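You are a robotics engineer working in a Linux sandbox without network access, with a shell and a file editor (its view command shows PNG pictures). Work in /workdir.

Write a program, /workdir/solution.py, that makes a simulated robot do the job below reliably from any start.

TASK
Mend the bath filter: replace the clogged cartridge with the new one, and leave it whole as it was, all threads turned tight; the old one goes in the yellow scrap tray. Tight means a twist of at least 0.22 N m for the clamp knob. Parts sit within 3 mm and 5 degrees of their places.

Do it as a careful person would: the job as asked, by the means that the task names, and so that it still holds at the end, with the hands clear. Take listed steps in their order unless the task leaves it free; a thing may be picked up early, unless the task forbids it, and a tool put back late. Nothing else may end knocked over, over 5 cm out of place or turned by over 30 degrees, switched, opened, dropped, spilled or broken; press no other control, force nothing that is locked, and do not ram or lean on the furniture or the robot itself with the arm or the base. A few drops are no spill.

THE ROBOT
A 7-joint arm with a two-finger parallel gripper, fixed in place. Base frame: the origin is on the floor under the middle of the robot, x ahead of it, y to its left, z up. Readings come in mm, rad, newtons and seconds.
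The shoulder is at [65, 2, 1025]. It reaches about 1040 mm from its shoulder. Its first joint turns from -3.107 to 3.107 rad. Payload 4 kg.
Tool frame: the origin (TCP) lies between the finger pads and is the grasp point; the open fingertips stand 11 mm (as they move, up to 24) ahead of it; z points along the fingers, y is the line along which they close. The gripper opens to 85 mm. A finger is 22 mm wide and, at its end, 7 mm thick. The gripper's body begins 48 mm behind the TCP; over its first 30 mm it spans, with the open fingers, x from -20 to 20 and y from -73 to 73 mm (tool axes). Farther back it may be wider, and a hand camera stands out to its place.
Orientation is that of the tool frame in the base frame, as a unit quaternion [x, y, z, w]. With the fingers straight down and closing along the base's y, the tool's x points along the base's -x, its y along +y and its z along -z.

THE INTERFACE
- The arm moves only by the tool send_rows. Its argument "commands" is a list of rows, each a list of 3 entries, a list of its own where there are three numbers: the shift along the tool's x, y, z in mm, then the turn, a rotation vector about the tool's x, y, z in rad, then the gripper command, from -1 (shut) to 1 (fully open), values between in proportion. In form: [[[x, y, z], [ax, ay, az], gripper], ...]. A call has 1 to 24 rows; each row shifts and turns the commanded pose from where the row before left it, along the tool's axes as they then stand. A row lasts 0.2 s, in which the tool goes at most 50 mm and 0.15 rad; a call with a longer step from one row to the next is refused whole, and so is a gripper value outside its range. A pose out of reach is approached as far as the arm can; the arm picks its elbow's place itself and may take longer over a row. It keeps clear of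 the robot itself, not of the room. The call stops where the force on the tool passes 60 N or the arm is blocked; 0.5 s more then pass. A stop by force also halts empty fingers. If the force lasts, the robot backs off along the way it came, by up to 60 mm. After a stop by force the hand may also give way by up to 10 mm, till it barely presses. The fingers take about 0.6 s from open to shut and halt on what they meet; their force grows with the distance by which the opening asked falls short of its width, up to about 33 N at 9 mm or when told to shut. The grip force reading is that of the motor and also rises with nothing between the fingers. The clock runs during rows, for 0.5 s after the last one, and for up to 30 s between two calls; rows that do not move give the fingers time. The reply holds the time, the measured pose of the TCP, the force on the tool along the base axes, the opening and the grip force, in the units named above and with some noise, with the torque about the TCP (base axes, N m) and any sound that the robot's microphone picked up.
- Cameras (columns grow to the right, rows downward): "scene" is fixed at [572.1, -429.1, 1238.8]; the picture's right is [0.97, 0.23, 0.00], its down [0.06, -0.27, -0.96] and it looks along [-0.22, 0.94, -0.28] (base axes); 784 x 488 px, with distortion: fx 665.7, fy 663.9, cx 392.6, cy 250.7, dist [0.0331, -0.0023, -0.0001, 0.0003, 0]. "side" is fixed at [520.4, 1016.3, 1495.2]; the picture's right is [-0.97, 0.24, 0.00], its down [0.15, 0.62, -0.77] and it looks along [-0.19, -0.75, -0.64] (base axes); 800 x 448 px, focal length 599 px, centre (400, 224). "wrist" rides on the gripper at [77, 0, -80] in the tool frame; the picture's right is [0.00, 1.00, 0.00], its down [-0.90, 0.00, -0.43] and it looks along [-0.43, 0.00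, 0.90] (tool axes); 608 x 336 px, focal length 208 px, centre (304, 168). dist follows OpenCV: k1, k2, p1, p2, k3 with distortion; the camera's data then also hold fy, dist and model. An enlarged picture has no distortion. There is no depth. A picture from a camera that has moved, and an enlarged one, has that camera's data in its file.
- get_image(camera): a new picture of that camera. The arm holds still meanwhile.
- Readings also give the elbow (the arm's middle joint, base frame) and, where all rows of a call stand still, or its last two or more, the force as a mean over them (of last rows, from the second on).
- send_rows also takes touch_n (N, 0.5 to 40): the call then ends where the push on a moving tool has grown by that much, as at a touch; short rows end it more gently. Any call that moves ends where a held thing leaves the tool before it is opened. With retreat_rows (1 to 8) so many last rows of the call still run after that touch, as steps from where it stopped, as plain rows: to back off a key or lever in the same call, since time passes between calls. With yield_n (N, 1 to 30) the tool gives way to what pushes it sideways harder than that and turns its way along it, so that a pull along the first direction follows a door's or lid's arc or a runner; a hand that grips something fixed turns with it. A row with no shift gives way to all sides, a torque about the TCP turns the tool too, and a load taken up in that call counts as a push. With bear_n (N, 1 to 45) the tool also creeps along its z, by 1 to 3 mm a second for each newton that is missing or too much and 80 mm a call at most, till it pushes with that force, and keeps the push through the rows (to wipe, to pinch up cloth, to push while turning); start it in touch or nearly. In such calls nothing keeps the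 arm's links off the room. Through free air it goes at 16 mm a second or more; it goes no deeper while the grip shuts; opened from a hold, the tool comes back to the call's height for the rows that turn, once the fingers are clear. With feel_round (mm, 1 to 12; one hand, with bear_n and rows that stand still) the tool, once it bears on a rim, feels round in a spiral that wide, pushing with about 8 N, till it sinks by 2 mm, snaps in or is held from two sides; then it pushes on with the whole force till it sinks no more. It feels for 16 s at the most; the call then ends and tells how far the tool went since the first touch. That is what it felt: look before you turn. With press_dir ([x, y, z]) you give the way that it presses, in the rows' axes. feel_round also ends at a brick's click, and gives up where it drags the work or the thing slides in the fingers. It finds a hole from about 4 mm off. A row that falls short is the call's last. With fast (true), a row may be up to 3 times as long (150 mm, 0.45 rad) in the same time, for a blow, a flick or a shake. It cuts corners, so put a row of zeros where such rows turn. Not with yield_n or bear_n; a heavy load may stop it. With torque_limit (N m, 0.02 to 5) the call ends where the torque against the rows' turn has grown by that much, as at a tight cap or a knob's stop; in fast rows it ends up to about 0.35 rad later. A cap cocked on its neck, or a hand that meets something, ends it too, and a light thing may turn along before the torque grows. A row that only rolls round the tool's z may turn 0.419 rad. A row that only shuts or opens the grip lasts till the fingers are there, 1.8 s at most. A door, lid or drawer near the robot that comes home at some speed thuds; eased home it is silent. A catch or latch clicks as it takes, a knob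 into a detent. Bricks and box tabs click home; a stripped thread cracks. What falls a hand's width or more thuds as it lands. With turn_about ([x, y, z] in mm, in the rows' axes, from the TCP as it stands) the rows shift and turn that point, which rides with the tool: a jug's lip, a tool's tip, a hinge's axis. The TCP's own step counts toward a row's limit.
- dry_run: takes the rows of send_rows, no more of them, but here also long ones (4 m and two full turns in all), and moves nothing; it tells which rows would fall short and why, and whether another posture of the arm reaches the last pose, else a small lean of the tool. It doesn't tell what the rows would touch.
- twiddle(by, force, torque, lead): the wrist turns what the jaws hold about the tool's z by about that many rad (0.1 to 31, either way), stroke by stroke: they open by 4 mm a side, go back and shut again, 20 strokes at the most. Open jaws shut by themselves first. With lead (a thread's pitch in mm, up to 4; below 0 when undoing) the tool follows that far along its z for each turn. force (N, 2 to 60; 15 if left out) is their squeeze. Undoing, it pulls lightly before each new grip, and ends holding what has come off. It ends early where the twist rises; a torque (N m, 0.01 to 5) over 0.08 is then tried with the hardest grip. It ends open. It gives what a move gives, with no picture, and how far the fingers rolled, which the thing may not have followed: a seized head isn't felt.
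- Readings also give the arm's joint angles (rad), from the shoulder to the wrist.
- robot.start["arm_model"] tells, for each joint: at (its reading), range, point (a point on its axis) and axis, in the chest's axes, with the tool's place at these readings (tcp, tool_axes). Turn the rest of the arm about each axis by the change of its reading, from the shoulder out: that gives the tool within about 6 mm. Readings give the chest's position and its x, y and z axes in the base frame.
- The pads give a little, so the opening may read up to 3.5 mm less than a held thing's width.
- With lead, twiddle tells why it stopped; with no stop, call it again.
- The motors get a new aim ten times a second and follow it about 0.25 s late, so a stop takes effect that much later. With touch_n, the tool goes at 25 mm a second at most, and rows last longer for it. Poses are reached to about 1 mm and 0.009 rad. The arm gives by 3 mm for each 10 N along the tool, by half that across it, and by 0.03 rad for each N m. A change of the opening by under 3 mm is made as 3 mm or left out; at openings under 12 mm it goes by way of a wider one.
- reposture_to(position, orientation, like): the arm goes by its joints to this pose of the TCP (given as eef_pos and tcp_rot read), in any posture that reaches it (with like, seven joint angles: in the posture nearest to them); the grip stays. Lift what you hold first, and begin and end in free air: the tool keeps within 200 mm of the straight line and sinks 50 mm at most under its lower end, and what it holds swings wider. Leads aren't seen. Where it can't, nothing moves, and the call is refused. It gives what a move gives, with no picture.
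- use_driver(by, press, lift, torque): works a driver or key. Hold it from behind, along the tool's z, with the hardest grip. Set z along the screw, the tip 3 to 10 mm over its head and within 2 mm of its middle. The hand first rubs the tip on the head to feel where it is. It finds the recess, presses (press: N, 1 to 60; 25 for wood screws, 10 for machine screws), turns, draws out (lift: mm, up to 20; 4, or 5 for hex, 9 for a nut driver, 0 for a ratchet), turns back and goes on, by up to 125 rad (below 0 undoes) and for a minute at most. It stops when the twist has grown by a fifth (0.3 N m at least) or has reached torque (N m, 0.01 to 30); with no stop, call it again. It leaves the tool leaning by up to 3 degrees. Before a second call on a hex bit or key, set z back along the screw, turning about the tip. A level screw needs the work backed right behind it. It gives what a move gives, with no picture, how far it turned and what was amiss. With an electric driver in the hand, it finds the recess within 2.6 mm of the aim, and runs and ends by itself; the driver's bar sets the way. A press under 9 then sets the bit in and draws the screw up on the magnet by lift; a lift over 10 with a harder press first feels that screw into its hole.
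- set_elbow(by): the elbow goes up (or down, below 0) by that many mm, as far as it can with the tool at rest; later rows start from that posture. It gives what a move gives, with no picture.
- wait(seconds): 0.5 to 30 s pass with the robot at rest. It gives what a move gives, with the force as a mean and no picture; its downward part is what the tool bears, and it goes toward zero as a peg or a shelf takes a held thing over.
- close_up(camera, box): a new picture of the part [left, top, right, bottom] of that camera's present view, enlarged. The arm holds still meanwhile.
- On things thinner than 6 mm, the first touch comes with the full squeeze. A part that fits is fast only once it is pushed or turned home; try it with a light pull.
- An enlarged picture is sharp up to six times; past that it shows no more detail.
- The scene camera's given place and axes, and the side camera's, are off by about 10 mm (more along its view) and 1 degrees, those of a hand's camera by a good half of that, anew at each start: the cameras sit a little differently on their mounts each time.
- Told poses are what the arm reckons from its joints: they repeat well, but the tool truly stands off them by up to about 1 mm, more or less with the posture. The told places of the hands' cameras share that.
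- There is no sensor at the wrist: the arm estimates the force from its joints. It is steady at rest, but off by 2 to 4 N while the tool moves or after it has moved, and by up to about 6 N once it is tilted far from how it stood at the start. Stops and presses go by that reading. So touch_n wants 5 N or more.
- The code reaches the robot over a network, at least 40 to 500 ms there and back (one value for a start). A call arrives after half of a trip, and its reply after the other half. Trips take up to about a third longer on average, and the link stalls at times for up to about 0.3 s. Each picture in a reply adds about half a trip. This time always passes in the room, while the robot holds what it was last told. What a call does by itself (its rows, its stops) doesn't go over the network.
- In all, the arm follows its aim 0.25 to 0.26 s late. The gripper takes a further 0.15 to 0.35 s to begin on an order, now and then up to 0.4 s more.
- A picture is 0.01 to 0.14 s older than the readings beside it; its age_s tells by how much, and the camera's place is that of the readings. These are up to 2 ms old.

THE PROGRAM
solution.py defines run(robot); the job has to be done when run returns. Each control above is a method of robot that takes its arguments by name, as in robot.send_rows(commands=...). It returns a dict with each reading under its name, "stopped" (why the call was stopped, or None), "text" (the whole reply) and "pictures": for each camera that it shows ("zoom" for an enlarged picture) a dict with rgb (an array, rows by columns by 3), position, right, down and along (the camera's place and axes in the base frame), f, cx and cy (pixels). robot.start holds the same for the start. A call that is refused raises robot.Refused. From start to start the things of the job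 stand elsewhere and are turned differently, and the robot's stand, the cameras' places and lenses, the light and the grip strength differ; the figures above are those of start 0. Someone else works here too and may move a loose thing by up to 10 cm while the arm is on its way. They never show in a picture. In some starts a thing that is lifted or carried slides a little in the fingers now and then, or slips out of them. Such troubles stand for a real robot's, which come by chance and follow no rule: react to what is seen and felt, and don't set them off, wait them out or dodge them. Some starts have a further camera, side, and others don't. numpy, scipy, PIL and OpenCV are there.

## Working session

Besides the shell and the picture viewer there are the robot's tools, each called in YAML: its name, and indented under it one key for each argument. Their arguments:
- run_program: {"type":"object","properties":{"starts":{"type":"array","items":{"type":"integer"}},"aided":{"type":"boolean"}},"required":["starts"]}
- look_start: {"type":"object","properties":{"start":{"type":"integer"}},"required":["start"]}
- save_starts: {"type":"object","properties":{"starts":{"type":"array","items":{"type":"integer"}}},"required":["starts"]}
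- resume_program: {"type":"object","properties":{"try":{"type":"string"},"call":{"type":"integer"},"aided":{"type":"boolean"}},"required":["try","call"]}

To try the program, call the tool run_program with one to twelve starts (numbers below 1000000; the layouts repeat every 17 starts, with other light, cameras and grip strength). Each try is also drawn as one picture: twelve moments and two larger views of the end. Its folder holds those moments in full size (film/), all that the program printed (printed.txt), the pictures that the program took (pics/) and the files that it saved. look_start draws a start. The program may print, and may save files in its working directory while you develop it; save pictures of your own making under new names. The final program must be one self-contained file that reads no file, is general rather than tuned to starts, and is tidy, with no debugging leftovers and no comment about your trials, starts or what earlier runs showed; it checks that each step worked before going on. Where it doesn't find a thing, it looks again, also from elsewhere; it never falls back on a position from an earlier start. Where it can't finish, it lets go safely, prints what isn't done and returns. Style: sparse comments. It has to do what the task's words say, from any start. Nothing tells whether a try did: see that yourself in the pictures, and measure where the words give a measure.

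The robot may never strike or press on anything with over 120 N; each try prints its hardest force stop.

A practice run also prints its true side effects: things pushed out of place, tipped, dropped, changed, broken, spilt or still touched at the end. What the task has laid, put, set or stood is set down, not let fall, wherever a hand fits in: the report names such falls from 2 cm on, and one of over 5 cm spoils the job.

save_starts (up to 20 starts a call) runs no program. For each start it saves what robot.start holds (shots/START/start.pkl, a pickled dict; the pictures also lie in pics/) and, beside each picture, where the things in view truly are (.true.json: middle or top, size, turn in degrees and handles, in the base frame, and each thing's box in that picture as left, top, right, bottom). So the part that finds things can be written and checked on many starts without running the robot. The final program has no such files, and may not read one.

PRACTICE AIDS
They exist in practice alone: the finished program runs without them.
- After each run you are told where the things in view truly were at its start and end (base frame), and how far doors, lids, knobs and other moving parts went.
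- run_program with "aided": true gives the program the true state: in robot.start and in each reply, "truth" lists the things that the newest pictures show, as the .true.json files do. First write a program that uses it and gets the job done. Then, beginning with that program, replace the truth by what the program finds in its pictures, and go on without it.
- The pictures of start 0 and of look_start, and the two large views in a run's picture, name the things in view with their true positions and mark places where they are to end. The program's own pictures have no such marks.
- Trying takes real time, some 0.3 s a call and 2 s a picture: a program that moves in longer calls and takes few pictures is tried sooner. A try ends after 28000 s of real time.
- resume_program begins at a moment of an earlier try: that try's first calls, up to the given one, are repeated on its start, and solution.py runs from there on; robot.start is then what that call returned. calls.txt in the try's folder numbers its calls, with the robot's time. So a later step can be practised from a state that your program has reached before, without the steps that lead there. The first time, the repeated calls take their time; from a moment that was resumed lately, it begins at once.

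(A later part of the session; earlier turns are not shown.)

run_program:
  starts: [0,1,2,3,4,5,6,7,9,12,13,15]
  aided: true

```text
start 0: the program ran to its end; ended at 314 s after 234 calls; force stops 0; side effects: bf knob on the floor; picture: runs/029_start0/film.png
truly, at the start (base frame, mm): new cartridge middle [600.0, 332.0, 810.0], turned 74.0 degrees; filter bowl middle [495.0, 453.0, 862.0], turned -45.0 degrees; clamp knob middle [495.0, 453.0, 941.0], turned -45.0 degrees; clogged cartridge middle [495.0, 453.0, 854.0], turned -45.0 degrees; yellow scrap tray top [258.0, 563.0, 764.0], turned -41.0 degrees
truly, at the end (base frame, mm): new cartridge middle [600.0, 332.0, 810.0], turned 74.0 degrees; filter bowl middle [495.0, 453.0, 862.0], turned -45.0 degrees; clamp knob middle [445.0, 160.0, 13.0], turned -46.0 degrees; clogged cartridge middle [495.0, 453.0, 854.0], turned -45.0 degrees; yellow scrap tray top [258.0, 563.0, 764.0], turned -41.0 degrees; filter base middle [495.0, 453.0, 850.0], turned -45.0 degrees; yellow scrap tray middle [258.0, 563.0, 777.0], turned -41.0 degrees
DROP clamp knob [588.0, 232.0, 982.0]
Mishap: test drop.
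Mishap: the hand has no room for the clamp knob.
Mishap: the hand has no room for the clamp knob.
Mishap: the hand has no room for the clamp knob.
Mishap: the hand has no room for the clamp knob.
Mishap: the hand has no room for the clamp knob.
Mishap: the hand has no room for the clamp knob.
Mishap: the hand has no room for the clamp knob.
Mishap: the hand has no room for the clamp knob.
Mishap: the hand has no room for the clamp knob.
Not done: taking the knob off, taking the bowl off, scrapping the clogged cartridge, fitting the new cartridge, fitting the bowl, screwing the knob on tight, checking the scrap tray

start 1: the program ran to its end; ended at 743 s after 553 calls; force stops 0; side effects: none; picture: runs/029_start1/film.png
truly, at the start (base frame, mm): new cartridge middle [605.0, 37.0, 810.0], turned 145.0 degrees; filter bowl middle [460.0, 276.0, 862.0], turned -45.0 degrees; clamp knob middle [460.0, 276.0, 941.0], turned -45.0 degrees; clogged cartridge middle [460.0, 276.0, 854.0], turned -45.0 degrees; yellow scrap tray top [255.0, 395.0, 764.0], turned -14.0 degrees
truly, at the end (base frame, mm): new cartridge middle [460.0, 276.0, 854.0], turned 170.0 degrees; filter bowl middle [460.0, 276.0, 862.0], turned -44.0 degrees; clamp knob middle [460.0, 276.0, 941.0], turned -4.0 degrees; clogged cartridge middle [251.0, 391.0, 814.0], turned -15.0 degrees; yellow scrap tray top [255.0, 395.0, 764.0], turned -14.0 degrees; filter base middle [460.0, 276.0, 850.0], turned -45.0 degrees; yellow scrap tray middle [255.0, 395.0, 777.0], turned -14.0 degrees
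DROP clamp knob [534.0, 244.0, 980.0]
Mishap: test drop.
DROP new cartridge [605.0, 37.0, 1015.0]
Mishap: test drop.
DROP clamp knob [631.0, 204.0, 983.0]
Mishap: test drop.
The filter is mended.

start 2: the program ran to its end; ended at 413 s after 340 calls; force stops 0; side effects: bf knob on the floor; picture: runs/029_start2/film.png
truly, at the start (base frame, mm): new cartridge middle [720.0, 191.0, 810.0], turned 15.0 degrees; filter bowl middle [601.0, 347.0, 862.0], turned -45.0 degrees; clamp knob middle [601.0, 347.0, 941.0], turned -45.0 degrees; clogged cartridge middle [601.0, 347.0, 854.0], turned -45.0 degrees; yellow scrap tray top [434.0, 501.0, 764.0], turned -49.0 degrees
truly, at the end (base frame, mm): new cartridge middle [720.0, 191.0, 810.0], turned 15.0 degrees; filter bowl middle [601.0, 347.0, 862.0], turned -45.0 degrees; clamp knob middle [1718.0, 780.0, 21.0], turned 50.0 degrees; clogged cartridge middle [600.0, 347.0, 854.0], turned -45.0 degrees; yellow scrap tray top [434.0, 501.0, 764.0], turned -49.0 degrees; filter base middle [601.0, 347.0, 850.0], turned -45.0 degrees; yellow scrap tray middle [434.0, 501.0, 777.0], turned -49.0 degrees
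DROP clamp knob [591.0, 298.0, 980.0]
Mishap: test drop.
Mishap: the clamp knob is nowhere to be seen.
Mishap: the hand has no room for the clamp knob.
Mishap: the hand has no room for the clamp knob.
Mishap: the hand has no room for the clamp knob.
Mishap: the hand has no room for the clamp knob.
Mishap: the hand has no room for the clamp knob.
Mishap: the hand has no room for the clamp knob.
Mishap: the hand has no room for the clamp knob.
Mishap: the hand has no room for the clamp knob.
Not done: taking the knob off, taking the bowl off, scrapping the clogged cartridge, fitting the new cartridge, fitting the bowl, screwing the knob on tight, checking the scrap tray

start 3: the program ran to its end; ended at 912 s after 617 calls; force stops 0; side effects: bf knob on the floor; picture: runs/029_start3/film.png
truly, at the start (base frame, mm): new cartridge middle [758.0, 126.0, 810.0], turned 17.0 degrees; filter bowl middle [601.0, 276.0, 862.0], turned -45.0 degrees; clamp knob middle [601.0, 276.0, 941.0], turned -45.0 degrees; clogged cartridge middle [601.0, 276.0, 854.0], turned -45.0 degrees; yellow scrap tray top [370.0, 396.0, 764.0], turned -81.0 degrees
truly, at the end (base frame, mm): new cartridge middle [758.0, 126.0, 810.0], turned 17.0 degrees; filter bowl middle [601.0, 276.0, 862.0], turned -45.0 degrees; clamp knob middle [-604.0, -866.0, 21.0], turned 141.0 degrees; clogged cartridge middle [600.0, 276.0, 854.0], turned -45.0 degrees; yellow scrap tray top [370.0, 396.0, 764.0], turned -81.0 degrees; filter base middle [601.0, 276.0, 850.0], turned -45.0 degrees; yellow scrap tray middle [370.0, 396.0, 777.0], turned -81.0 degrees
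DROP clamp knob [600.0, 215.0, 980.0]
Mishap: test drop.
Mishap: the clamp knob is nowhere to be seen.
Mishap: the clamp knob is nowhere to be seen.
Mishap: the clamp knob is nowhere to be seen.
Mishap: the clamp knob is nowhere to be seen.
Mishap: the clamp knob is nowhere to be seen.
Mishap: the clamp knob is nowhere to be seen.
Mishap: the clamp knob is nowhere to be seen.
Mishap: the clamp knob is nowhere to be seen.
Mishap: the clamp knob is nowhere to be seen.
Not done: taking the knob off, taking the bowl off, scrapping the clogged cartridge, fitting the new cartridge, fitting the bowl, screwing the knob on tight, checking the scrap tray

start 4: the program ran to its end; ended at 353 s after 271 calls; force stops 0; side effects: none; picture: runs/029_start4/film.png
truly, at the start (base frame, mm): new cartridge middle [719.0, 283.0, 810.0], turned -82.0 degrees; filter bowl middle [566.0, 382.0, 862.0], turned -45.0 degrees; clamp knob middle [566.0, 382.0, 941.0], turned -45.0 degrees; clogged cartridge middle [566.0, 382.0, 854.0], turned -45.0 degrees; yellow scrap tray top [337.0, 541.0, 764.0], turned -64.0 degrees; yellow scrap tray middle [337.0, 541.0, 777.0], turned -64.0 degrees
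truly, at the end (base frame, mm): new cartridge middle [719.0, 283.0, 810.0], turned -82.0 degrees; filter bowl middle [566.0, 382.0, 862.0], turned -45.0 degrees; clamp knob middle [664.0, 289.0, 773.0], turned 6.0 degrees; clogged cartridge middle [566.0, 383.0, 854.0], turned -45.0 degrees; yellow scrap tray top [337.0, 541.0, 764.0], turned -64.0 degrees; filter base middle [566.0, 382.0, 850.0], turned -45.0 degrees
DROP clamp knob [569.0, 288.0, 981.0]
Mishap: test drop.
Mishap: the clamp knob has moved.
Mishap: the clamp knob has moved.
Mishap: the clamp knob has moved.
Mishap: the clamp knob has moved.
Mishap: the clamp knob has moved.
Mishap: the clamp knob has moved.
Mishap: the clamp knob has moved.
Mishap: the clamp knob has moved.
Mishap: the clamp knob has moved.
Not done: taking the knob off, taking the bowl off, scrapping the clogged cartridge, fitting the new cartridge, fitting the bowl, screwing the knob on tight, checking the scrap tray

start 5: the program ran to its end; ended at 775 s after 634 calls; force stops 0; side effects: bf clogged was dropped, not set down; picture: runs/029_start5/film.png
truly, at the start (base frame, mm): new cartridge middle [614.0, 275.0, 810.0], turned 28.0 degrees; filter bowl middle [459.0, 347.0, 862.0], turned -45.0 degrees; clamp knob middle [459.0, 347.0, 941.0], turned -45.0 degrees; clogged cartridge middle [459.0, 347.0, 854.0], turned -45.0 degrees; yellow scrap tray top [279.0, 533.0, 764.0], turned -50.0 degrees; yellow scrap tray middle [279.0, 533.0, 777.0], turned -50.0 degrees
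truly, at the end (base frame, mm): new cartridge middle [459.0, 345.0, 854.0], turned 42.0 degrees; filter bowl middle [459.0, 346.0, 862.0], turned -44.0 degrees; clamp knob middle [459.0, 346.0, 941.0], turned 41.0 degrees; clogged cartridge middle [263.0, 510.0, 792.0], turned -126.0 degrees; yellow scrap tray top [276.0, 536.0, 764.0], turned -50.0 degrees; filter base middle [459.0, 346.0, 850.0], turned -45.0 degrees; yellow scrap tray middle [276.0, 536.0, 777.0], turned -50.0 degrees
DROP clamp knob [468.0, 274.0, 980.0]
Mishap: test drop.
Mishap: the clamp knob did not stay put.
DROP clogged cartridge [281.0, 538.0, 1046.0]
Mishap: test drop.
DROP clamp knob [468.0, 269.0, 984.0]
Mishap: test drop.
Mishap: the clamp knob did not stay put.
The filter is mended.

start 6: the program ran to its end; ended at 858 s after 629 calls; force stops 0; side effects: bf knob on the floor; picture: runs/029_start6/film.png
truly, at the start (base frame, mm): new cartridge middle [502.0, 143.0, 810.0], turned -145.0 degrees; filter bowl middle [424.0, 311.0, 862.0], turned -45.0 degrees; clamp knob middle [424.0, 311.0, 941.0], turned -45.0 degrees; clogged cartridge middle [424.0, 311.0, 854.0], turned -45.0 degrees; yellow scrap tray top [246.0, 440.0, 764.0], turned -30.0 degrees; filter base middle [424.0, 311.0, 850.0], turned -45.0 degrees; yellow scrap tray middle [246.0, 440.0, 777.0], turned -30.0 degrees
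truly, at the end (base frame, mm): new cartridge middle [502.0, 143.0, 810.0], turned -145.0 degrees; filter bowl middle [424.0, 311.0, 862.0], turned -45.0 degrees; clamp knob middle [1249.0, 122.0, 21.0], turned -118.0 degrees; clogged cartridge middle [423.0, 311.0, 854.0], turned -45.0 degrees; yellow scrap tray top [246.0, 440.0, 764.0], turned -30.0 degrees; filter base middle [424.0, 311.0, 850.0], turned -45.0 degrees; yellow scrap tray middle [246.0, 440.0, 777.0], turned -30.0 degrees
DROP clamp knob [495.0, 275.0, 982.0]
Mishap: test drop.
Mishap: the hand has no room for the clamp knob.
Mishap: the clamp knob is nowhere to be seen.
Mishap: the clamp knob is nowhere to be seen.
Mishap: the clamp knob is nowhere to be seen.
Mishap: the clamp knob is nowhere to be seen.
Mishap: the clamp knob is nowhere to be seen.
Mishap: the clamp knob is nowhere to be seen.
Mishap: the clamp knob is nowhere to be seen.
Mishap: the clamp knob is nowhere to be seen.
Not done: taking the knob off, taking the bowl off, scrapping the clogged cartridge, fitting the new cartridge, fitting the bowl, screwing the knob on tight, checking the scrap tray

start 7: the program ran to its end; ended at 1366 s after 778 calls; force stops 0; side effects: bf new on the floor; picture: runs/029_start7/film.png
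truly, at the start (base frame, mm): new cartridge middle [618.0, 149.0, 810.0], turned 115.0 degrees; filter bowl middle [601.0, 347.0, 862.0], turned -45.0 degrees; clamp knob middle [601.0, 347.0, 941.0], turned -45.0 degrees; clogged cartridge middle [601.0, 347.0, 854.0], turned -45.0 degrees; yellow scrap tray top [451.0, 509.0, 764.0], turned -53.0 degrees
truly, at the end (base frame, mm): new cartridge middle [455.0, 196.0, 28.0], turned -68.0 degrees; filter bowl middle [276.0, 587.0, 826.0], turned -8.0 degrees; clamp knob middle [417.0, 340.0, 773.0], turned -31.0 degrees; clogged cartridge middle [449.0, 511.0, 814.0], turned -24.0 degrees; yellow scrap tray top [452.0, 509.0, 764.0], turned -53.0 degrees; filter base middle [601.0, 347.0, 850.0], turned -45.0 degrees; yellow scrap tray middle [452.0, 509.0, 777.0], turned -53.0 degrees
DROP clamp knob [508.0, 343.0, 981.0]
Mishap: test drop.
DROP new cartridge [617.0, 148.0, 1052.0]
Mishap: test drop.
Mishap: the new cartridge is nowhere to be seen.
Mishap: the new cartridge is nowhere to be seen.
Mishap: the new cartridge is nowhere to be seen.
Mishap: the new cartridge is nowhere to be seen.
Mishap: the new cartridge is nowhere to be seen.
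Mishap: the new cartridge is nowhere to be seen.
Mishap: the new cartridge is nowhere to be seen.
Mishap: the new cartridge is nowhere to be seen.
Mishap: the new cartridge is nowhere to be seen.
Not done: fitting the new cartridge, fitting the bowl, screwing the knob on tight, checking the scrap tray

start 9: the program ran to its end; ended at 1403 s after 741 calls; force stops 0; side effects: none; picture: runs/029_start9/film.png
truly, at the start (base frame, mm): new cartridge middle [685.0, 103.0, 810.0], turned -43.0 degrees; filter bowl middle [495.0, 241.0, 862.0], turned -45.0 degrees; clamp knob middle [495.0, 241.0, 941.0], turned -45.0 degrees; clogged cartridge middle [495.0, 241.0, 854.0], turned -45.0 degrees; yellow scrap tray top [282.0, 344.0, 764.0], turned -83.0 degrees; filter base middle [495.0, 241.0, 850.0], turned -45.0 degrees; yellow scrap tray middle [282.0, 344.0, 777.0], turned -83.0 degrees
truly, at the end (base frame, mm): new cartridge middle [495.0, 240.0, 854.0], turned -24.0 degrees; filter bowl middle [496.0, 204.0, 931.0], turned -34.0 degrees; clamp knob middle [455.0, 425.0, 773.0], turned -118.0 degrees; clogged cartridge middle [279.0, 340.0, 814.0], turned -16.0 degrees; yellow scrap tray top [283.0, 345.0, 764.0], turned -83.0 degrees; filter base middle [495.0, 239.0, 850.0], turned -44.0 degrees; yellow scrap tray middle [283.0, 345.0, 777.0], turned -83.0 degrees
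DROP filter bowl [495.0, 239.0, 1093.0]
Mishap: test drop.
Mishap: the filter bowl is nowhere to be seen.
Mishap: the filter bowl is nowhere to be seen.
Mishap: the filter bowl is nowhere to be seen.
Mishap: the filter bowl is nowhere to be seen.
Mishap: the filter bowl is nowhere to be seen.
Mishap: the filter bowl is nowhere to be seen.
Mishap: the filter bowl is nowhere to be seen.
Mishap: the filter bowl is nowhere to be seen.
Mishap: the filter bowl is nowhere to be seen.
Not done: fitting the bowl, screwing the knob on tight, checking the scrap tray

start 12: the program ran to its end; ended at 1050 s after 678 calls; force stops 0; side effects: none; picture: runs/029_start12/film.png
truly, at the start (base frame, mm): new cartridge middle [708.0, 157.0, 810.0], turned 102.0 degrees; filter bowl middle [530.0, 276.0, 862.0], turned -45.0 degrees; clamp knob middle [530.0, 276.0, 941.0], turned -45.0 degrees; clogged cartridge middle [530.0, 276.0, 854.0], turned -45.0 degrees; yellow scrap tray top [321.0, 417.0, 764.0], turned -63.0 degrees; filter base middle [530.0, 276.0, 850.0], turned -45.0 degrees; yellow scrap tray middle [321.0, 417.0, 777.0], turned -63.0 degrees
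truly, at the end (base frame, mm): new cartridge middle [530.0, 275.0, 854.0], turned 73.0 degrees; filter bowl middle [530.0, 275.0, 862.0], turned -49.0 degrees; clamp knob middle [530.0, 275.0, 941.0], turned 173.0 degrees; clogged cartridge middle [318.0, 416.0, 814.0], turned -16.0 degrees; yellow scrap tray top [321.0, 417.0, 764.0], turned -63.0 degrees; filter base middle [530.0, 275.0, 850.0], turned -45.0 degrees; yellow scrap tray middle [321.0, 417.0, 777.0], turned -63.0 degrees
DROP clamp knob [541.0, 104.0, 978.0]
Mishap: test drop.
DROP new cartridge [530.0, 276.0, 1050.0]
Mishap: test drop.
Mishap: the filter bowl has moved.
DROP clamp knob [538.0, 155.0, 982.0]
Mishap: test drop.
Mishap: the clamp knob did not stay put.
The filter is mended.

start 13: the program ran to its end; ended at 1180 s after 776 calls; force stops 0; side effects: bf knob on the floor; picture: runs/029_start13/film.png
truly, at the start (base frame, mm): new cartridge middle [785.0, 202.0, 810.0], turned 177.0 degrees; filter bowl middle [636.0, 311.0, 862.0], turned -45.0 degrees; clamp knob middle [636.0, 311.0, 941.0], turned -45.0 degrees; clogged cartridge middle [636.0, 311.0, 854.0], turned -45.0 degrees; yellow scrap tray top [418.0, 492.0, 764.0], turned -40.0 degrees
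truly, at the end (base frame, mm): new cartridge middle [636.0, 311.0, 854.0], turned -169.0 degrees; filter bowl middle [636.0, 311.0, 862.0], turned -44.0 degrees; clamp knob middle [1144.0, 607.0, 21.0], turned 32.0 degrees; clogged cartridge middle [416.0, 495.0, 814.0], turned -20.0 degrees; yellow scrap tray top [418.0, 493.0, 764.0], turned -40.0 degrees; filter base middle [636.0, 311.0, 850.0], turned -45.0 degrees
DROP clamp knob [461.0, 310.0, 980.0]
Mishap: test drop.
DROP clamp knob [523.0, 311.0, 984.0]
Mishap: test drop.
Mishap: the clamp knob is nowhere to be seen.
Mishap: the clamp knob is nowhere to be seen.
Mishap: the clamp knob is nowhere to be seen.
Mishap: the clamp knob is nowhere to be seen.
Mishap: the clamp knob is nowhere to be seen.
Mishap: the clamp knob is nowhere to be seen.
Mishap: the clamp knob is nowhere to be seen.
Mishap: the clamp knob is nowhere to be seen.
Mishap: the clamp knob is nowhere to be seen.
Not done: screwing the knob on tight, checking the scrap tray

start 15: the program ran to its end; ended at 832 s after 574 calls; force stops 0; side effects: none; picture: runs/029_start15/film.png
truly, at the start (base frame, mm): new cartridge middle [668.0, 141.0, 810.0], turned -95.0 degrees; filter bowl middle [530.0, 276.0, 862.0], turned -45.0 degrees; clamp knob middle [530.0, 276.0, 941.0], turned -45.0 degrees; clogged cartridge middle [530.0, 276.0, 854.0], turned -45.0 degrees; yellow scrap tray top [308.0, 417.0, 764.0], turned -56.0 degrees
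truly, at the end (base frame, mm): new cartridge middle [529.0, 276.0, 854.0], turned -77.0 degrees; filter bowl middle [348.0, 224.0, 800.0], turned -69.0 degrees; clamp knob middle [522.0, 108.0, 773.0], turned 87.0 degrees; clogged cartridge middle [301.0, 415.0, 814.0], turned -15.0 degrees; yellow scrap tray top [308.0, 417.0, 764.0], turned -56.0 degrees; filter base middle [530.0, 276.0, 850.0], turned -45.0 degrees; yellow scrap tray middle [308.0, 417.0, 777.0], turned -56.0 degrees
DROP clamp knob [526.0, 227.0, 981.0]
Mishap: test drop.
DROP filter bowl [496.0, 273.0, 1092.0]
Mishap: test drop.
Mishap: the filter bowl has moved.
Mishap: the hand has no room for the filter bowl.
Mishap: the hand has no room for the filter bowl.
Mishap: the filter bowl has moved.
Mishap: the hand has no room for the filter bowl.
Mishap: the filter bowl has moved.
Mishap: the hand has no room for the filter bowl.
Mishap: the hand has no room for the filter bowl.
Mishap: the hand has no room for the filter bowl.
Not done: fitting the bowl, screwing the knob on tight, checking the scrap tray
```

```bash
cd /workdir && ls && cat build.sh && wc -l src/*.py && cat src/a_vision.py
```

```text
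build.sh
dev
ls_starts.py
pics
runs
shots
solution.py
src
start0
#!/bin/bash
cd /workdir
cat src/a_vision.py src/b_bench.py src/c_arm.py src/d_job.py "$@" > solution.py && python -c "import ast;ast.parse(open('solution.py').read())" && wc -l solution.py
  412 src/a_vision.py
  148 src/b_bench.py
  151 src/c_arm.py
  582 src/d_job.py
 1293 total
"""Mend the bath filter: knob off, bowl off, swap the cartridge, bowl on, knob tight.

Lengths are in mm, angles in rad. A part's frame lies in the middle of its top face, z along its axis.
"""
from contextlib import suppress
from dataclasses import dataclass
from functools import lru_cache

import cv2
import numpy as np
from scipy.spatial.transform import Rotation

UP = np.array([0.0, 0.0, 1.0])


# ---------------------------------------------------------------- geometry

def turn(vector):
    return Rotation.from_rotvec(vector).as_matrix()


def unit(v):
    return v / np.maximum(np.linalg.norm(v, axis=-1, keepdims=True), 1e-9)


def heading(angle):
    return np.stack([np.cos(angle), np.sin(angle), 0 * angle], -1)


def wrap(angle, period=2 * np.pi):
    return (angle + period / 2) % period - period / 2


def apart(a, b):
    return np.linalg.norm((a - b)[..., :2], axis=-1)


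def swing(a, b):
    """The shortest rotation that takes direction a to direction b."""
    normal = np.cross(a, b)
    return turn(unit(normal) * np.arctan2(np.linalg.norm(normal), a @ b))


class Pose:
    def __init__(self, p, R=np.eye(3)):
        self.p, self.R = np.array(p, float), np.array(R, float)

    def __matmul__(self, other):
        return Pose(self.at(other.p), self.R @ other.R)

    def at(self, points):
        return np.asarray(points) @ self.R.T + self.p

    def local(self, points):
        return (points - self.p) @ self.R

    def inverse(self):
        return Pose(-self.p @ self.R, self.R.T)

    def shifted(self, by):
        return Pose(self.p + by, self.R)

    def nudged(self, twist):
        return self @ Pose(twist[:3], turn(twist[3:6]))

    def is_near(self, other, distance, angle):
        return (np.linalg.norm(other.p - self.p) < distance
                and Rotation.from_matrix(other.R @ self.R.T).magnitude() < angle)

    @property
    def axis(self):
        return self.R[:, 2]

    @property
    def tilt(self):
        return np.arccos(np.clip(self.R[2, 2], -1, 1))


# ---------------------------------------------------------------- the parts

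@dataclass(frozen=True)
class Part:
    name: str
    colour: str
    height: float
    drums: tuple      # visible cylinders: (radius, top, bottom)
    bores: tuple      # visible holes: (radius, z)
    solid: tuple      # outer profile: (radius, z)
    width: float      # where it is gripped
    grip: float       # depth of the pads under the top face
    rests: tuple      # tilts at which it can lie
    reversible: bool = False

    @property
    def radius(self):
        return self.drums[0][0]

    def rise(self, tilt):
        """Height of the top's middle over the part's lowest point."""
        return max(r * np.sin(tilt) - z * np.cos(tilt) for r, z in self.solid)

    def middle(self, pose):
        return pose.at([0, 0, -self.height / 2])

    def reversed(self, pose):
        return pose.nudged([0, 0, -self.height, np.pi, 0, 0])

    def hull(self):
        ring = heading(np.linspace(0, 2 * np.pi, 12, endpoint=False))
        return np.vstack([r * ring + z * UP for r, z in self.solid])


KNOB = Part('clamp knob', 'red', 26, ((21, -2, -18),), (),
            ((21, 0), (21, -19), (10, -26)), 42, 12, (0, 0.59, np.pi / 2, np.pi))
BOWL = Part('filter bowl', 'blue', 132, ((19, 0, -20), (41.6, -124, -131.3)), ((4.7, 0),),
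            ((19, 0), (41.5, -22), (41.5, -132)), 38, 8, (0, np.pi / 2))
OLD, NEW = (Part(name, colour, 100, ((28, 0, -99.5),), ((12.85, 0), (12.85, -99.5)),
                 ((28, 0), (28, -100)), 56, 16, (0, np.pi / 2), True)
            for name, colour in (('clogged cartridge', 'brown'), ('new cartridge', 'white')))


def lobed_rings():
    a = np.linspace(0, 2 * np.pi, 360, endpoint=False)
    ring = 21.05 * (1 + 0.07 * np.cos(6 * a))[:, None] * heading(a)
    return np.vstack([0.82 * ring, ring - 3.9 * UP, ring - 18.2 * UP])


KNOB_POINTS = lobed_rings()


def outline(part, eyes, count):
    """Edge points, their tangents and their visibility, for each eye given in the part's frame."""
    ring = heading(np.linspace(0, 2 * np.pi, count, endpoint=False))
    along = np.cross(UP, ring)
    points, tangents, seen = [], [], []

    def add(P, T, visible):
        shape = (len(eyes), P.shape[-2])
        points.append(np.broadcast_to(P, shape + (3,)))
        tangents.append(np.broadcast_to(T, shape + (3,)))
        seen.append(np.broadcast_to(visible, shape))

    height, out = eyes[:, 2:], np.linalg.norm(eyes[:, :2], axis=1, keepdims=True)
    bearing = np.arctan2(eyes[:, 1:2], eyes[:, :1])
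    for radius, top, bottom in part.drums:
        facing = eyes @ ring.T > radius
        add(radius * ring + top * UP, along, facing | (height > top))
        add(radius * ring + bottom * UP, along, facing | (height < bottom))
        z = np.linspace(top, bottom, int(count * (top - bottom) / (6 * radius)) + 2)[1:-1]
        for side in (-1, 1):
            flank = bearing + side * np.arccos(np.minimum(radius / np.maximum(out, 1e-6), 1))
            add(radius * heading(flank) + z[:, None] * UP, UP, out > 1.3 * radius)
    for radius, z in part.bores:
        add(radius * ring[::2] + z * UP, along[::2], height > 15 if z == 0 else height < z - 15)
    return np.concatenate(points, 1), np.concatenate(tangents, 1), np.concatenate(seen, 1)


# ---------------------------------------------------------------- pictures

def sample(image, pixels):
    flat = pixels.reshape(-1, 2).astype(np.float32)
    padded = np.pad(flat, ((0, -len(flat) % 1024), (0, 0))).reshape(-1, 1024, 2)
    values = cv2.remap(image, padded, None, cv2.INTER_LINEAR, borderMode=cv2.BORDER_REPLICATE)
    return values.reshape((-1,) + image.shape[2:])[:len(flat)].reshape(pixels.shape[:-1] + image.shape[2:])


def ramp(x, low, high):
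    return np.clip((x - low) / (high - low), 0, 1).astype(np.float32)


def fingertip(opening):
    """How far the fingertips stand ahead of the TCP."""
    return np.interp(opening, [0, 20, 40, 56, 70, 85], [24, 23.7, 22, 19.5, 16, 11])


class Lens:
    def __init__(self, camera, picture):
        self.camera, self.f = camera, picture['f']
        self.centre, self.size = np.array([picture['cx'], picture['cy']]), np.array(picture['rgb'].shape[1::-1])

    def project(self, points, camera=None):
        q = (camera or self.camera).local(points)
        return q[..., :2] / np.maximum(q[..., 2:], 1) * self.f + self.centre - 0.5

    def at_depth(self, pixel, depth):
        return self.camera.at(np.r_[(pixel + 0.5 - self.centre) / self.f, 1] * depth)

    def scale(self, points):
        """Pixels per mm."""
        return self.f / np.maximum(self.camera.local(points)[..., 2], 1)

    def frames(self, pixels):
        return np.all((pixels > 2) & (pixels < self.size - 3), -1)

    def box(self, point, radius):
        """The part of the picture that shows a ball round the point."""
        half = self.size / 2 * np.clip(2 * radius * self.scale(point) / self.size[1], 1 / 6, 0.98)
        middle = np.clip(self.project(point), half, self.size - half)
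        return [int(x) for x in np.r_[middle - half, middle + half]]


def camera_of(picture):
    axes = np.array([picture['right'], picture['down'], picture['along']]).T
    return Pose(picture['position'], Rotation.from_matrix(axes).as_matrix())


class View(Lens):
    """A picture with its camera; for the wrist camera also the hand that is in it."""

    def __init__(self, picture, mount=np.zeros(6), hand=None, opening=85.0):
        self.told = camera_of(picture)
        super().__init__(self.told.nudged(mount), picture)
        self.hand, self.opening = hand, opening
        self.rgb = cv2.GaussianBlur(np.asarray(picture['rgb'], np.float32), (0, 0), 1.0)
        r, g, b = cv2.split(np.log(self.rgb + 10))
        self.light, self.green, self.warm = (r + g + b) / 3, g - (r + b) / 2, r - b

    def shows(self, points):
        """Which points are in the picture and not behind a finger."""
        inside = self.frames(self.project(points))
        if self.hand is not None:
            eye, q = self.hand.local(self.camera.p), self.hand.local(points)
            for x in (12, 4, -4, -12):
                share = (eye[0] - x) / np.maximum(eye[0] - q[..., 0], 1e-3)
                back = fingertip(self.opening) + 2 - (eye[2] + share * (q[..., 2] - eye[2]))
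                out = abs(eye[1] + share * (q[..., 1] - eye[1])) - self.opening / 2
                inside &= ~((share < 1) & (back > 0) & (out > -1) & (out < 10 + 0.6 * back))
        return inside

    def likeness(self, colour):
        green, warm = self.green, self.warm
        if colour == 'red':
            return ramp(-green, 0.08, 0.2) * ramp(warm, 0.15, 0.35)
        if colour == 'blue':
            return ramp(-warm, 0.2, 0.45)
        if colour == 'yellow':
            return ramp(green, 0.2, 0.35) * ramp(warm, 0.6, 0.9)
        if colour == 'brown':
            return ramp(warm, 0.25, 0.4) * ramp(green, -0.06, -0.02) * ramp(-green, -0.25, -0.17)
        return ramp(-abs(green), -0.06, -0.03) * ramp(-abs(warm - 0.03), -0.25, -0.15) * ramp(self.light, 4.2, 4.9)

    def contrast(self, colour):
        """Channels in which the edges of a thing of that colour stand out, against the local brightness."""
        mix = {'red': [[0.8, -0.8, 0], [0, 0, 0], [0, 0, 0]],
               'blue': [[0.2, 0.2, 0.2], [-1.2, 0, 1.2], [0, 0, 0]],
               'brown': [[0.33, 0.33, 0.33], [-1, 2, -1], [1, 0, -1]],
               'white': [[0.33, 0.33, 0.33], [-2, 4, -2], [0.7, 0, -0.7]]}[colour]
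        return cv2.merge([*cv2.split(self.rgb @ np.float32(mix).T), self.rgb.mean(-1) + 10])


# ---------------------------------------------------------------- fitting parts to pictures

def normals_at(view, points, tangents):
    d = unit(view.project(points + 0.2 * tangents) - view.project(points))
    return np.stack([d[..., 1], -d[..., 0]], -1)


def knob_edges(pose, view):
    """The knob's outermost points in each direction; side-on, they are spread along its straight edges."""
    normals = heading(np.linspace(0, 2 * np.pi, 121))[:, :2]
    points = KNOB_POINTS[np.argmax(view.project(pose.at(KNOB_POINTS)) @ normals.T, 0)]
    if abs(unit(view.camera.p - pose.p) @ pose.axis) > 0.5:
        return points[1:], normals[1:]
    along = np.r_[0, np.cumsum(np.linalg.norm(np.diff(view.project(pose.at(points)), axis=0), axis=1))]
    even = np.linspace(0, along[-1], 121)[1:]
    return np.stack([np.interp(even, along, c) for c in points.T], -1), normals[np.searchsorted(along, even)]


def expected_edges(part, pose, view):
    if part is KNOB:
        points, normals = knob_edges(pose, view)
    else:
        points, tangents, seen = (a[0] for a in outline(part, pose.local(view.camera.p)[None], 72))
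        points = points[seen]
        normals = normals_at(view, pose.at(points), tangents[seen] @ pose.R.T)
    shown = view.shows(pose.at(points))
    return points[shown], normals[shown]


def nearest_edges(image, pixels, normals, span):
    """The offset along each normal of the best edge within span pixels, and its strength."""
    steps = np.arange(-np.ceil(span) - 2, np.ceil(span) + 3)
    across = normals[:, ::-1] * [1, -1]
    line = pixels[:, None] + steps[:, None] * normals[:, None]
    profile = np.mean([sample(image, line + k * across[:, None]) for k in (-1.5, 0, 1.5)], 0)
    slope = np.linalg.norm(profile[:, 2:, :3] - profile[:, :-2, :3], axis=-1) / profile[..., 3].mean(1)[:, None]
    left, mid, right = slope[:, :-2], slope[:, 1:-1], slope[:, 2:]
    merit = np.sqrt(np.minimum(mid, 0.4)) * np.exp(-(steps[2:-2] / span) ** 2) * ((mid >= left) & (mid > right))
    best = np.arange(len(pixels)), merit.argmax(1)
    peak = (right - left)[best] / np.maximum(2 * (2 * mid - left - right)[best], 1e-6)
    return steps[2:-2][best[1]] + np.clip(peak, -0.5, 0.5), ramp(mid[best], 0.015, 0.08) * (merit[best] > 0)


def refine(part, pose, views, slack=(20, 0.3), spans=(5, 3, 1.5, 0.8, 0.6), calibrate=False):
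    """Fit the pose to the edges in the views; slack is how far (mm, rad) it may stray from the guess.

    Returns the pose, the share of its outline that lies on edges, and the camera's mounting error.
    """
    images = [view.contrast(part.colour) for view in views]
    prior = np.array([slack[0]] * 3 + [slack[1]] * 2 + [1 if part is KNOB else 1e-4] + ([10] * 3 + [0.02] * 3) * calibrate)
    x, share, stiffness = np.zeros(len(prior)), 0.0, np.diag(3 / prior ** 2)
    if part is KNOB and abs(pose.axis[2]) < 0.3:    # on its rim, the knob's size tells little about its range
        sight = unit(pose.local(views[0].camera.p))
        stiffness[:3, :3] += 100 * np.outer(sight, sight)
    for span in spans:
        now, found = pose.nudged(x), []
        for view, image in zip(views, images):
            if calibrate:
                view.camera = view.told.nudged(x[6:])
            points, normals = expected_edges(part, now, view)
            if len(points) < 12:
                return pose, 0.0, x[6:]
            pixels, scale = view.project(now.at(points)), float(view.scale(now.p))
            offsets, strength = nearest_edges(image, pixels, normals, max(span * scale, 2))
            tolerance = max(span * scale / 3, 0.6)
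            found.append((view, points, normals, np.sum(pixels * normals, 1) + offsets, strength, tolerance))

        def misses(x):
            moved = pose.nudged(x)
            return [(np.sum(view.project(moved.at(points), view.told.nudged(x[6:]) if calibrate else None)
                            * normals, 1) - target) / tolerance
                    for view, points, normals, target, _, tolerance in found]

        strengths = np.concatenate([f[4] for f in found])
        for _ in range(4):
            miss = np.concatenate(misses(x))
            weight = strengths / (1 + miss ** 2)
            J = np.stack([(np.concatenate(misses(x + 1e-4 * e)) - miss) / 1e-4 for e in np.eye(len(x))], 1)
            x = x - np.linalg.solve(J.T * weight @ J + stiffness, J.T * weight @ miss + stiffness @ x)
        share = np.mean(strengths * (abs(np.concatenate(misses(x))) < 1.5))
    return pose.nudged(x), share, x[6:]


def colour_match(part, view, tops, turns):
    """How well the picture's colours suit each of many poses; the knob's dark boss tells its two faces apart."""
    radius, top, bottom = part.drums[0]
    ring = heading(np.linspace(0, 2 * np.pi, 8, endpoint=False))
    body = np.vstack([0.72 * radius * ring + (top + share * (bottom - top)) * UP for share in (0.02, 0.3, 0.85)])
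    points = body @ turns.transpose(0, 2, 1) + tops[:, None]
    likeness, shown = view.likeness(part.colour), view.shows(points)
    match = np.sum(sample(likeness, view.project(points)) * shown, 1) / np.maximum(shown.sum(1), 8)
    if part is not KNOB:
        return match
    boss = 6.5 * ring - 24 * UP
    sight = (view.camera.p - tops[:, None]) @ turns - boss
    hidden = (sight[..., 2] > 0) & (apart(boss * sight[..., 2:], -6 * sight) < radius * sight[..., 2])
    pixels = view.project(boss @ turns.transpose(0, 2, 1) + tops[:, None])
    darker = np.median(sample(view.light, view.project(points)), 1)[:, None] - sample(view.light, pixels)
    red = sample(likeness, pixels)
    return match * np.sqrt(np.where(hidden, red, (1 - red) * ramp(darker, -0.4, 0)).mean(1))


def scores(part, view, tops, turns, blur):
    """How well the picture's edges and colours suit each of many poses."""
    sigma = max(0.7, blur * float(view.scale(tops.mean(0))))
    image = cv2.GaussianBlur(view.contrast(part.colour), (0, 0), sigma)
    dy, dx = (d[..., :3] * (2 + 2 * sigma) / image[..., 3:] for d in np.gradient(image, axis=(0, 1)))
    tensor = cv2.merge([np.sum(a * b, -1) for a, b in ((dx, dx), (dx, dy), (dy, dy))])
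    result = []
    for i in range(0, len(tops), 2000):
        p, R = tops[i:i + 2000, None], turns[i:i + 2000].transpose(0, 2, 1)
        points, tangents, seen = outline(part, ((view.camera.p - p) @ R.transpose(0, 2, 1))[:, 0], 24)
        points = points @ R + p
        pixels = view.project(points)
        nx, ny = np.moveaxis(normals_at(view, points, tangents @ R), -1, 0)
        xx, xy, yy = np.moveaxis(sample(tensor, pixels), -1, 0)
        across = np.maximum(xx * nx * nx + 2 * xy * nx * ny + yy * ny * ny, 0)
        edge = ramp(np.sqrt(across), 0.03, 0.3) * (across / (xx + yy + 1e-6)) ** 2 * view.frames(pixels)
        colour = colour_match(part, view, tops[i:i + 2000], turns[i:i + 2000])
        result.append(np.sum(edge * seen, 1) / seen.sum(1) * colour ** 2)
    return np.concatenate(result)


def verified(part, pose, view, slack=(20, 0.2), span=5):
    """The refined pose and its merit, which is 0 if the picture doesn't bear it out."""
    spins = (0, 0.35, -0.35) if part is KNOB else (0,)
    pose, share, _ = max((refine(part, pose.nudged([0, 0, 0, 0, 0, spin]), [view], slack, (span, 3, 1.5, 0.8, 0.6))
                          for spin in spins), key=lambda fit: fit[1])
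    colour = colour_match(part, view, pose.p[None], pose.R[None])[0]
    return pose, share * colour * (share > 0.5 and colour > 0.5)


def search(part, view, near, radius, floors, tilts, possible):
    """The best pose of the part at rest on any of the floors within the radius (or None), and its merit."""
    depth = (part.drums[0][1] + part.drums[0][2]) / 2
    steps = np.arange(-radius, radius + 1, 4.0)
    grid = np.stack(np.meshgrid(steps, steps, [0]), -1).reshape(-1, 3)
    grid = grid[np.linalg.norm(grid, axis=1) <= radius] + near * [1, 1, 0]
    side = int(part.radius * view.scale(np.r_[near[:2], floors[0] + 30])) | 1
    patches = cv2.blur(view.likeness(part.colour), (side, side))
    tops, turns = [], []
    for floor in floors:
        for tilt in tilts:
            middles = grid + (floor + part.rise(tilt) + depth * np.cos(tilt)) * UP
            pixels = view.project(middles)
            middles = middles[(sample(patches, pixels) > 0.3) & view.frames(pixels) & possible(middles, floor)]
            for way in np.radians(np.arange(0, 180 if part.reversible else 360, 12)) if 0 < tilt < 3 else [0.0]:
                R = turn(way * UP) @ turn([0, tilt, 0])
                tops.append(middles - depth * R[:, 2])
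                turns.append(np.broadcast_to(R, (len(middles), 3, 3)))
    tops, turns = np.concatenate(tops), np.concatenate(turns)
    rating = scores(part, view, tops, turns, 2.0) if len(tops) else np.zeros(1)
    best, merit, least = None, 0, max(0.06, 0.4 * rating.max())
    for _ in range(8):
        i = rating.argmax()
        if rating[i] < least:
            break
        pose, value = verified(part, Pose(tops[i], turns[i]), view, (4, 0.15), 4)
        if value > merit + 0.02:
            best, merit = pose, value
        rating[(np.linalg.norm(tops - tops[i], axis=1) < 12) & (turns[:, :, 2] @ turns[i, :, 2] > 0.85)] = 0
    return best, merit
```

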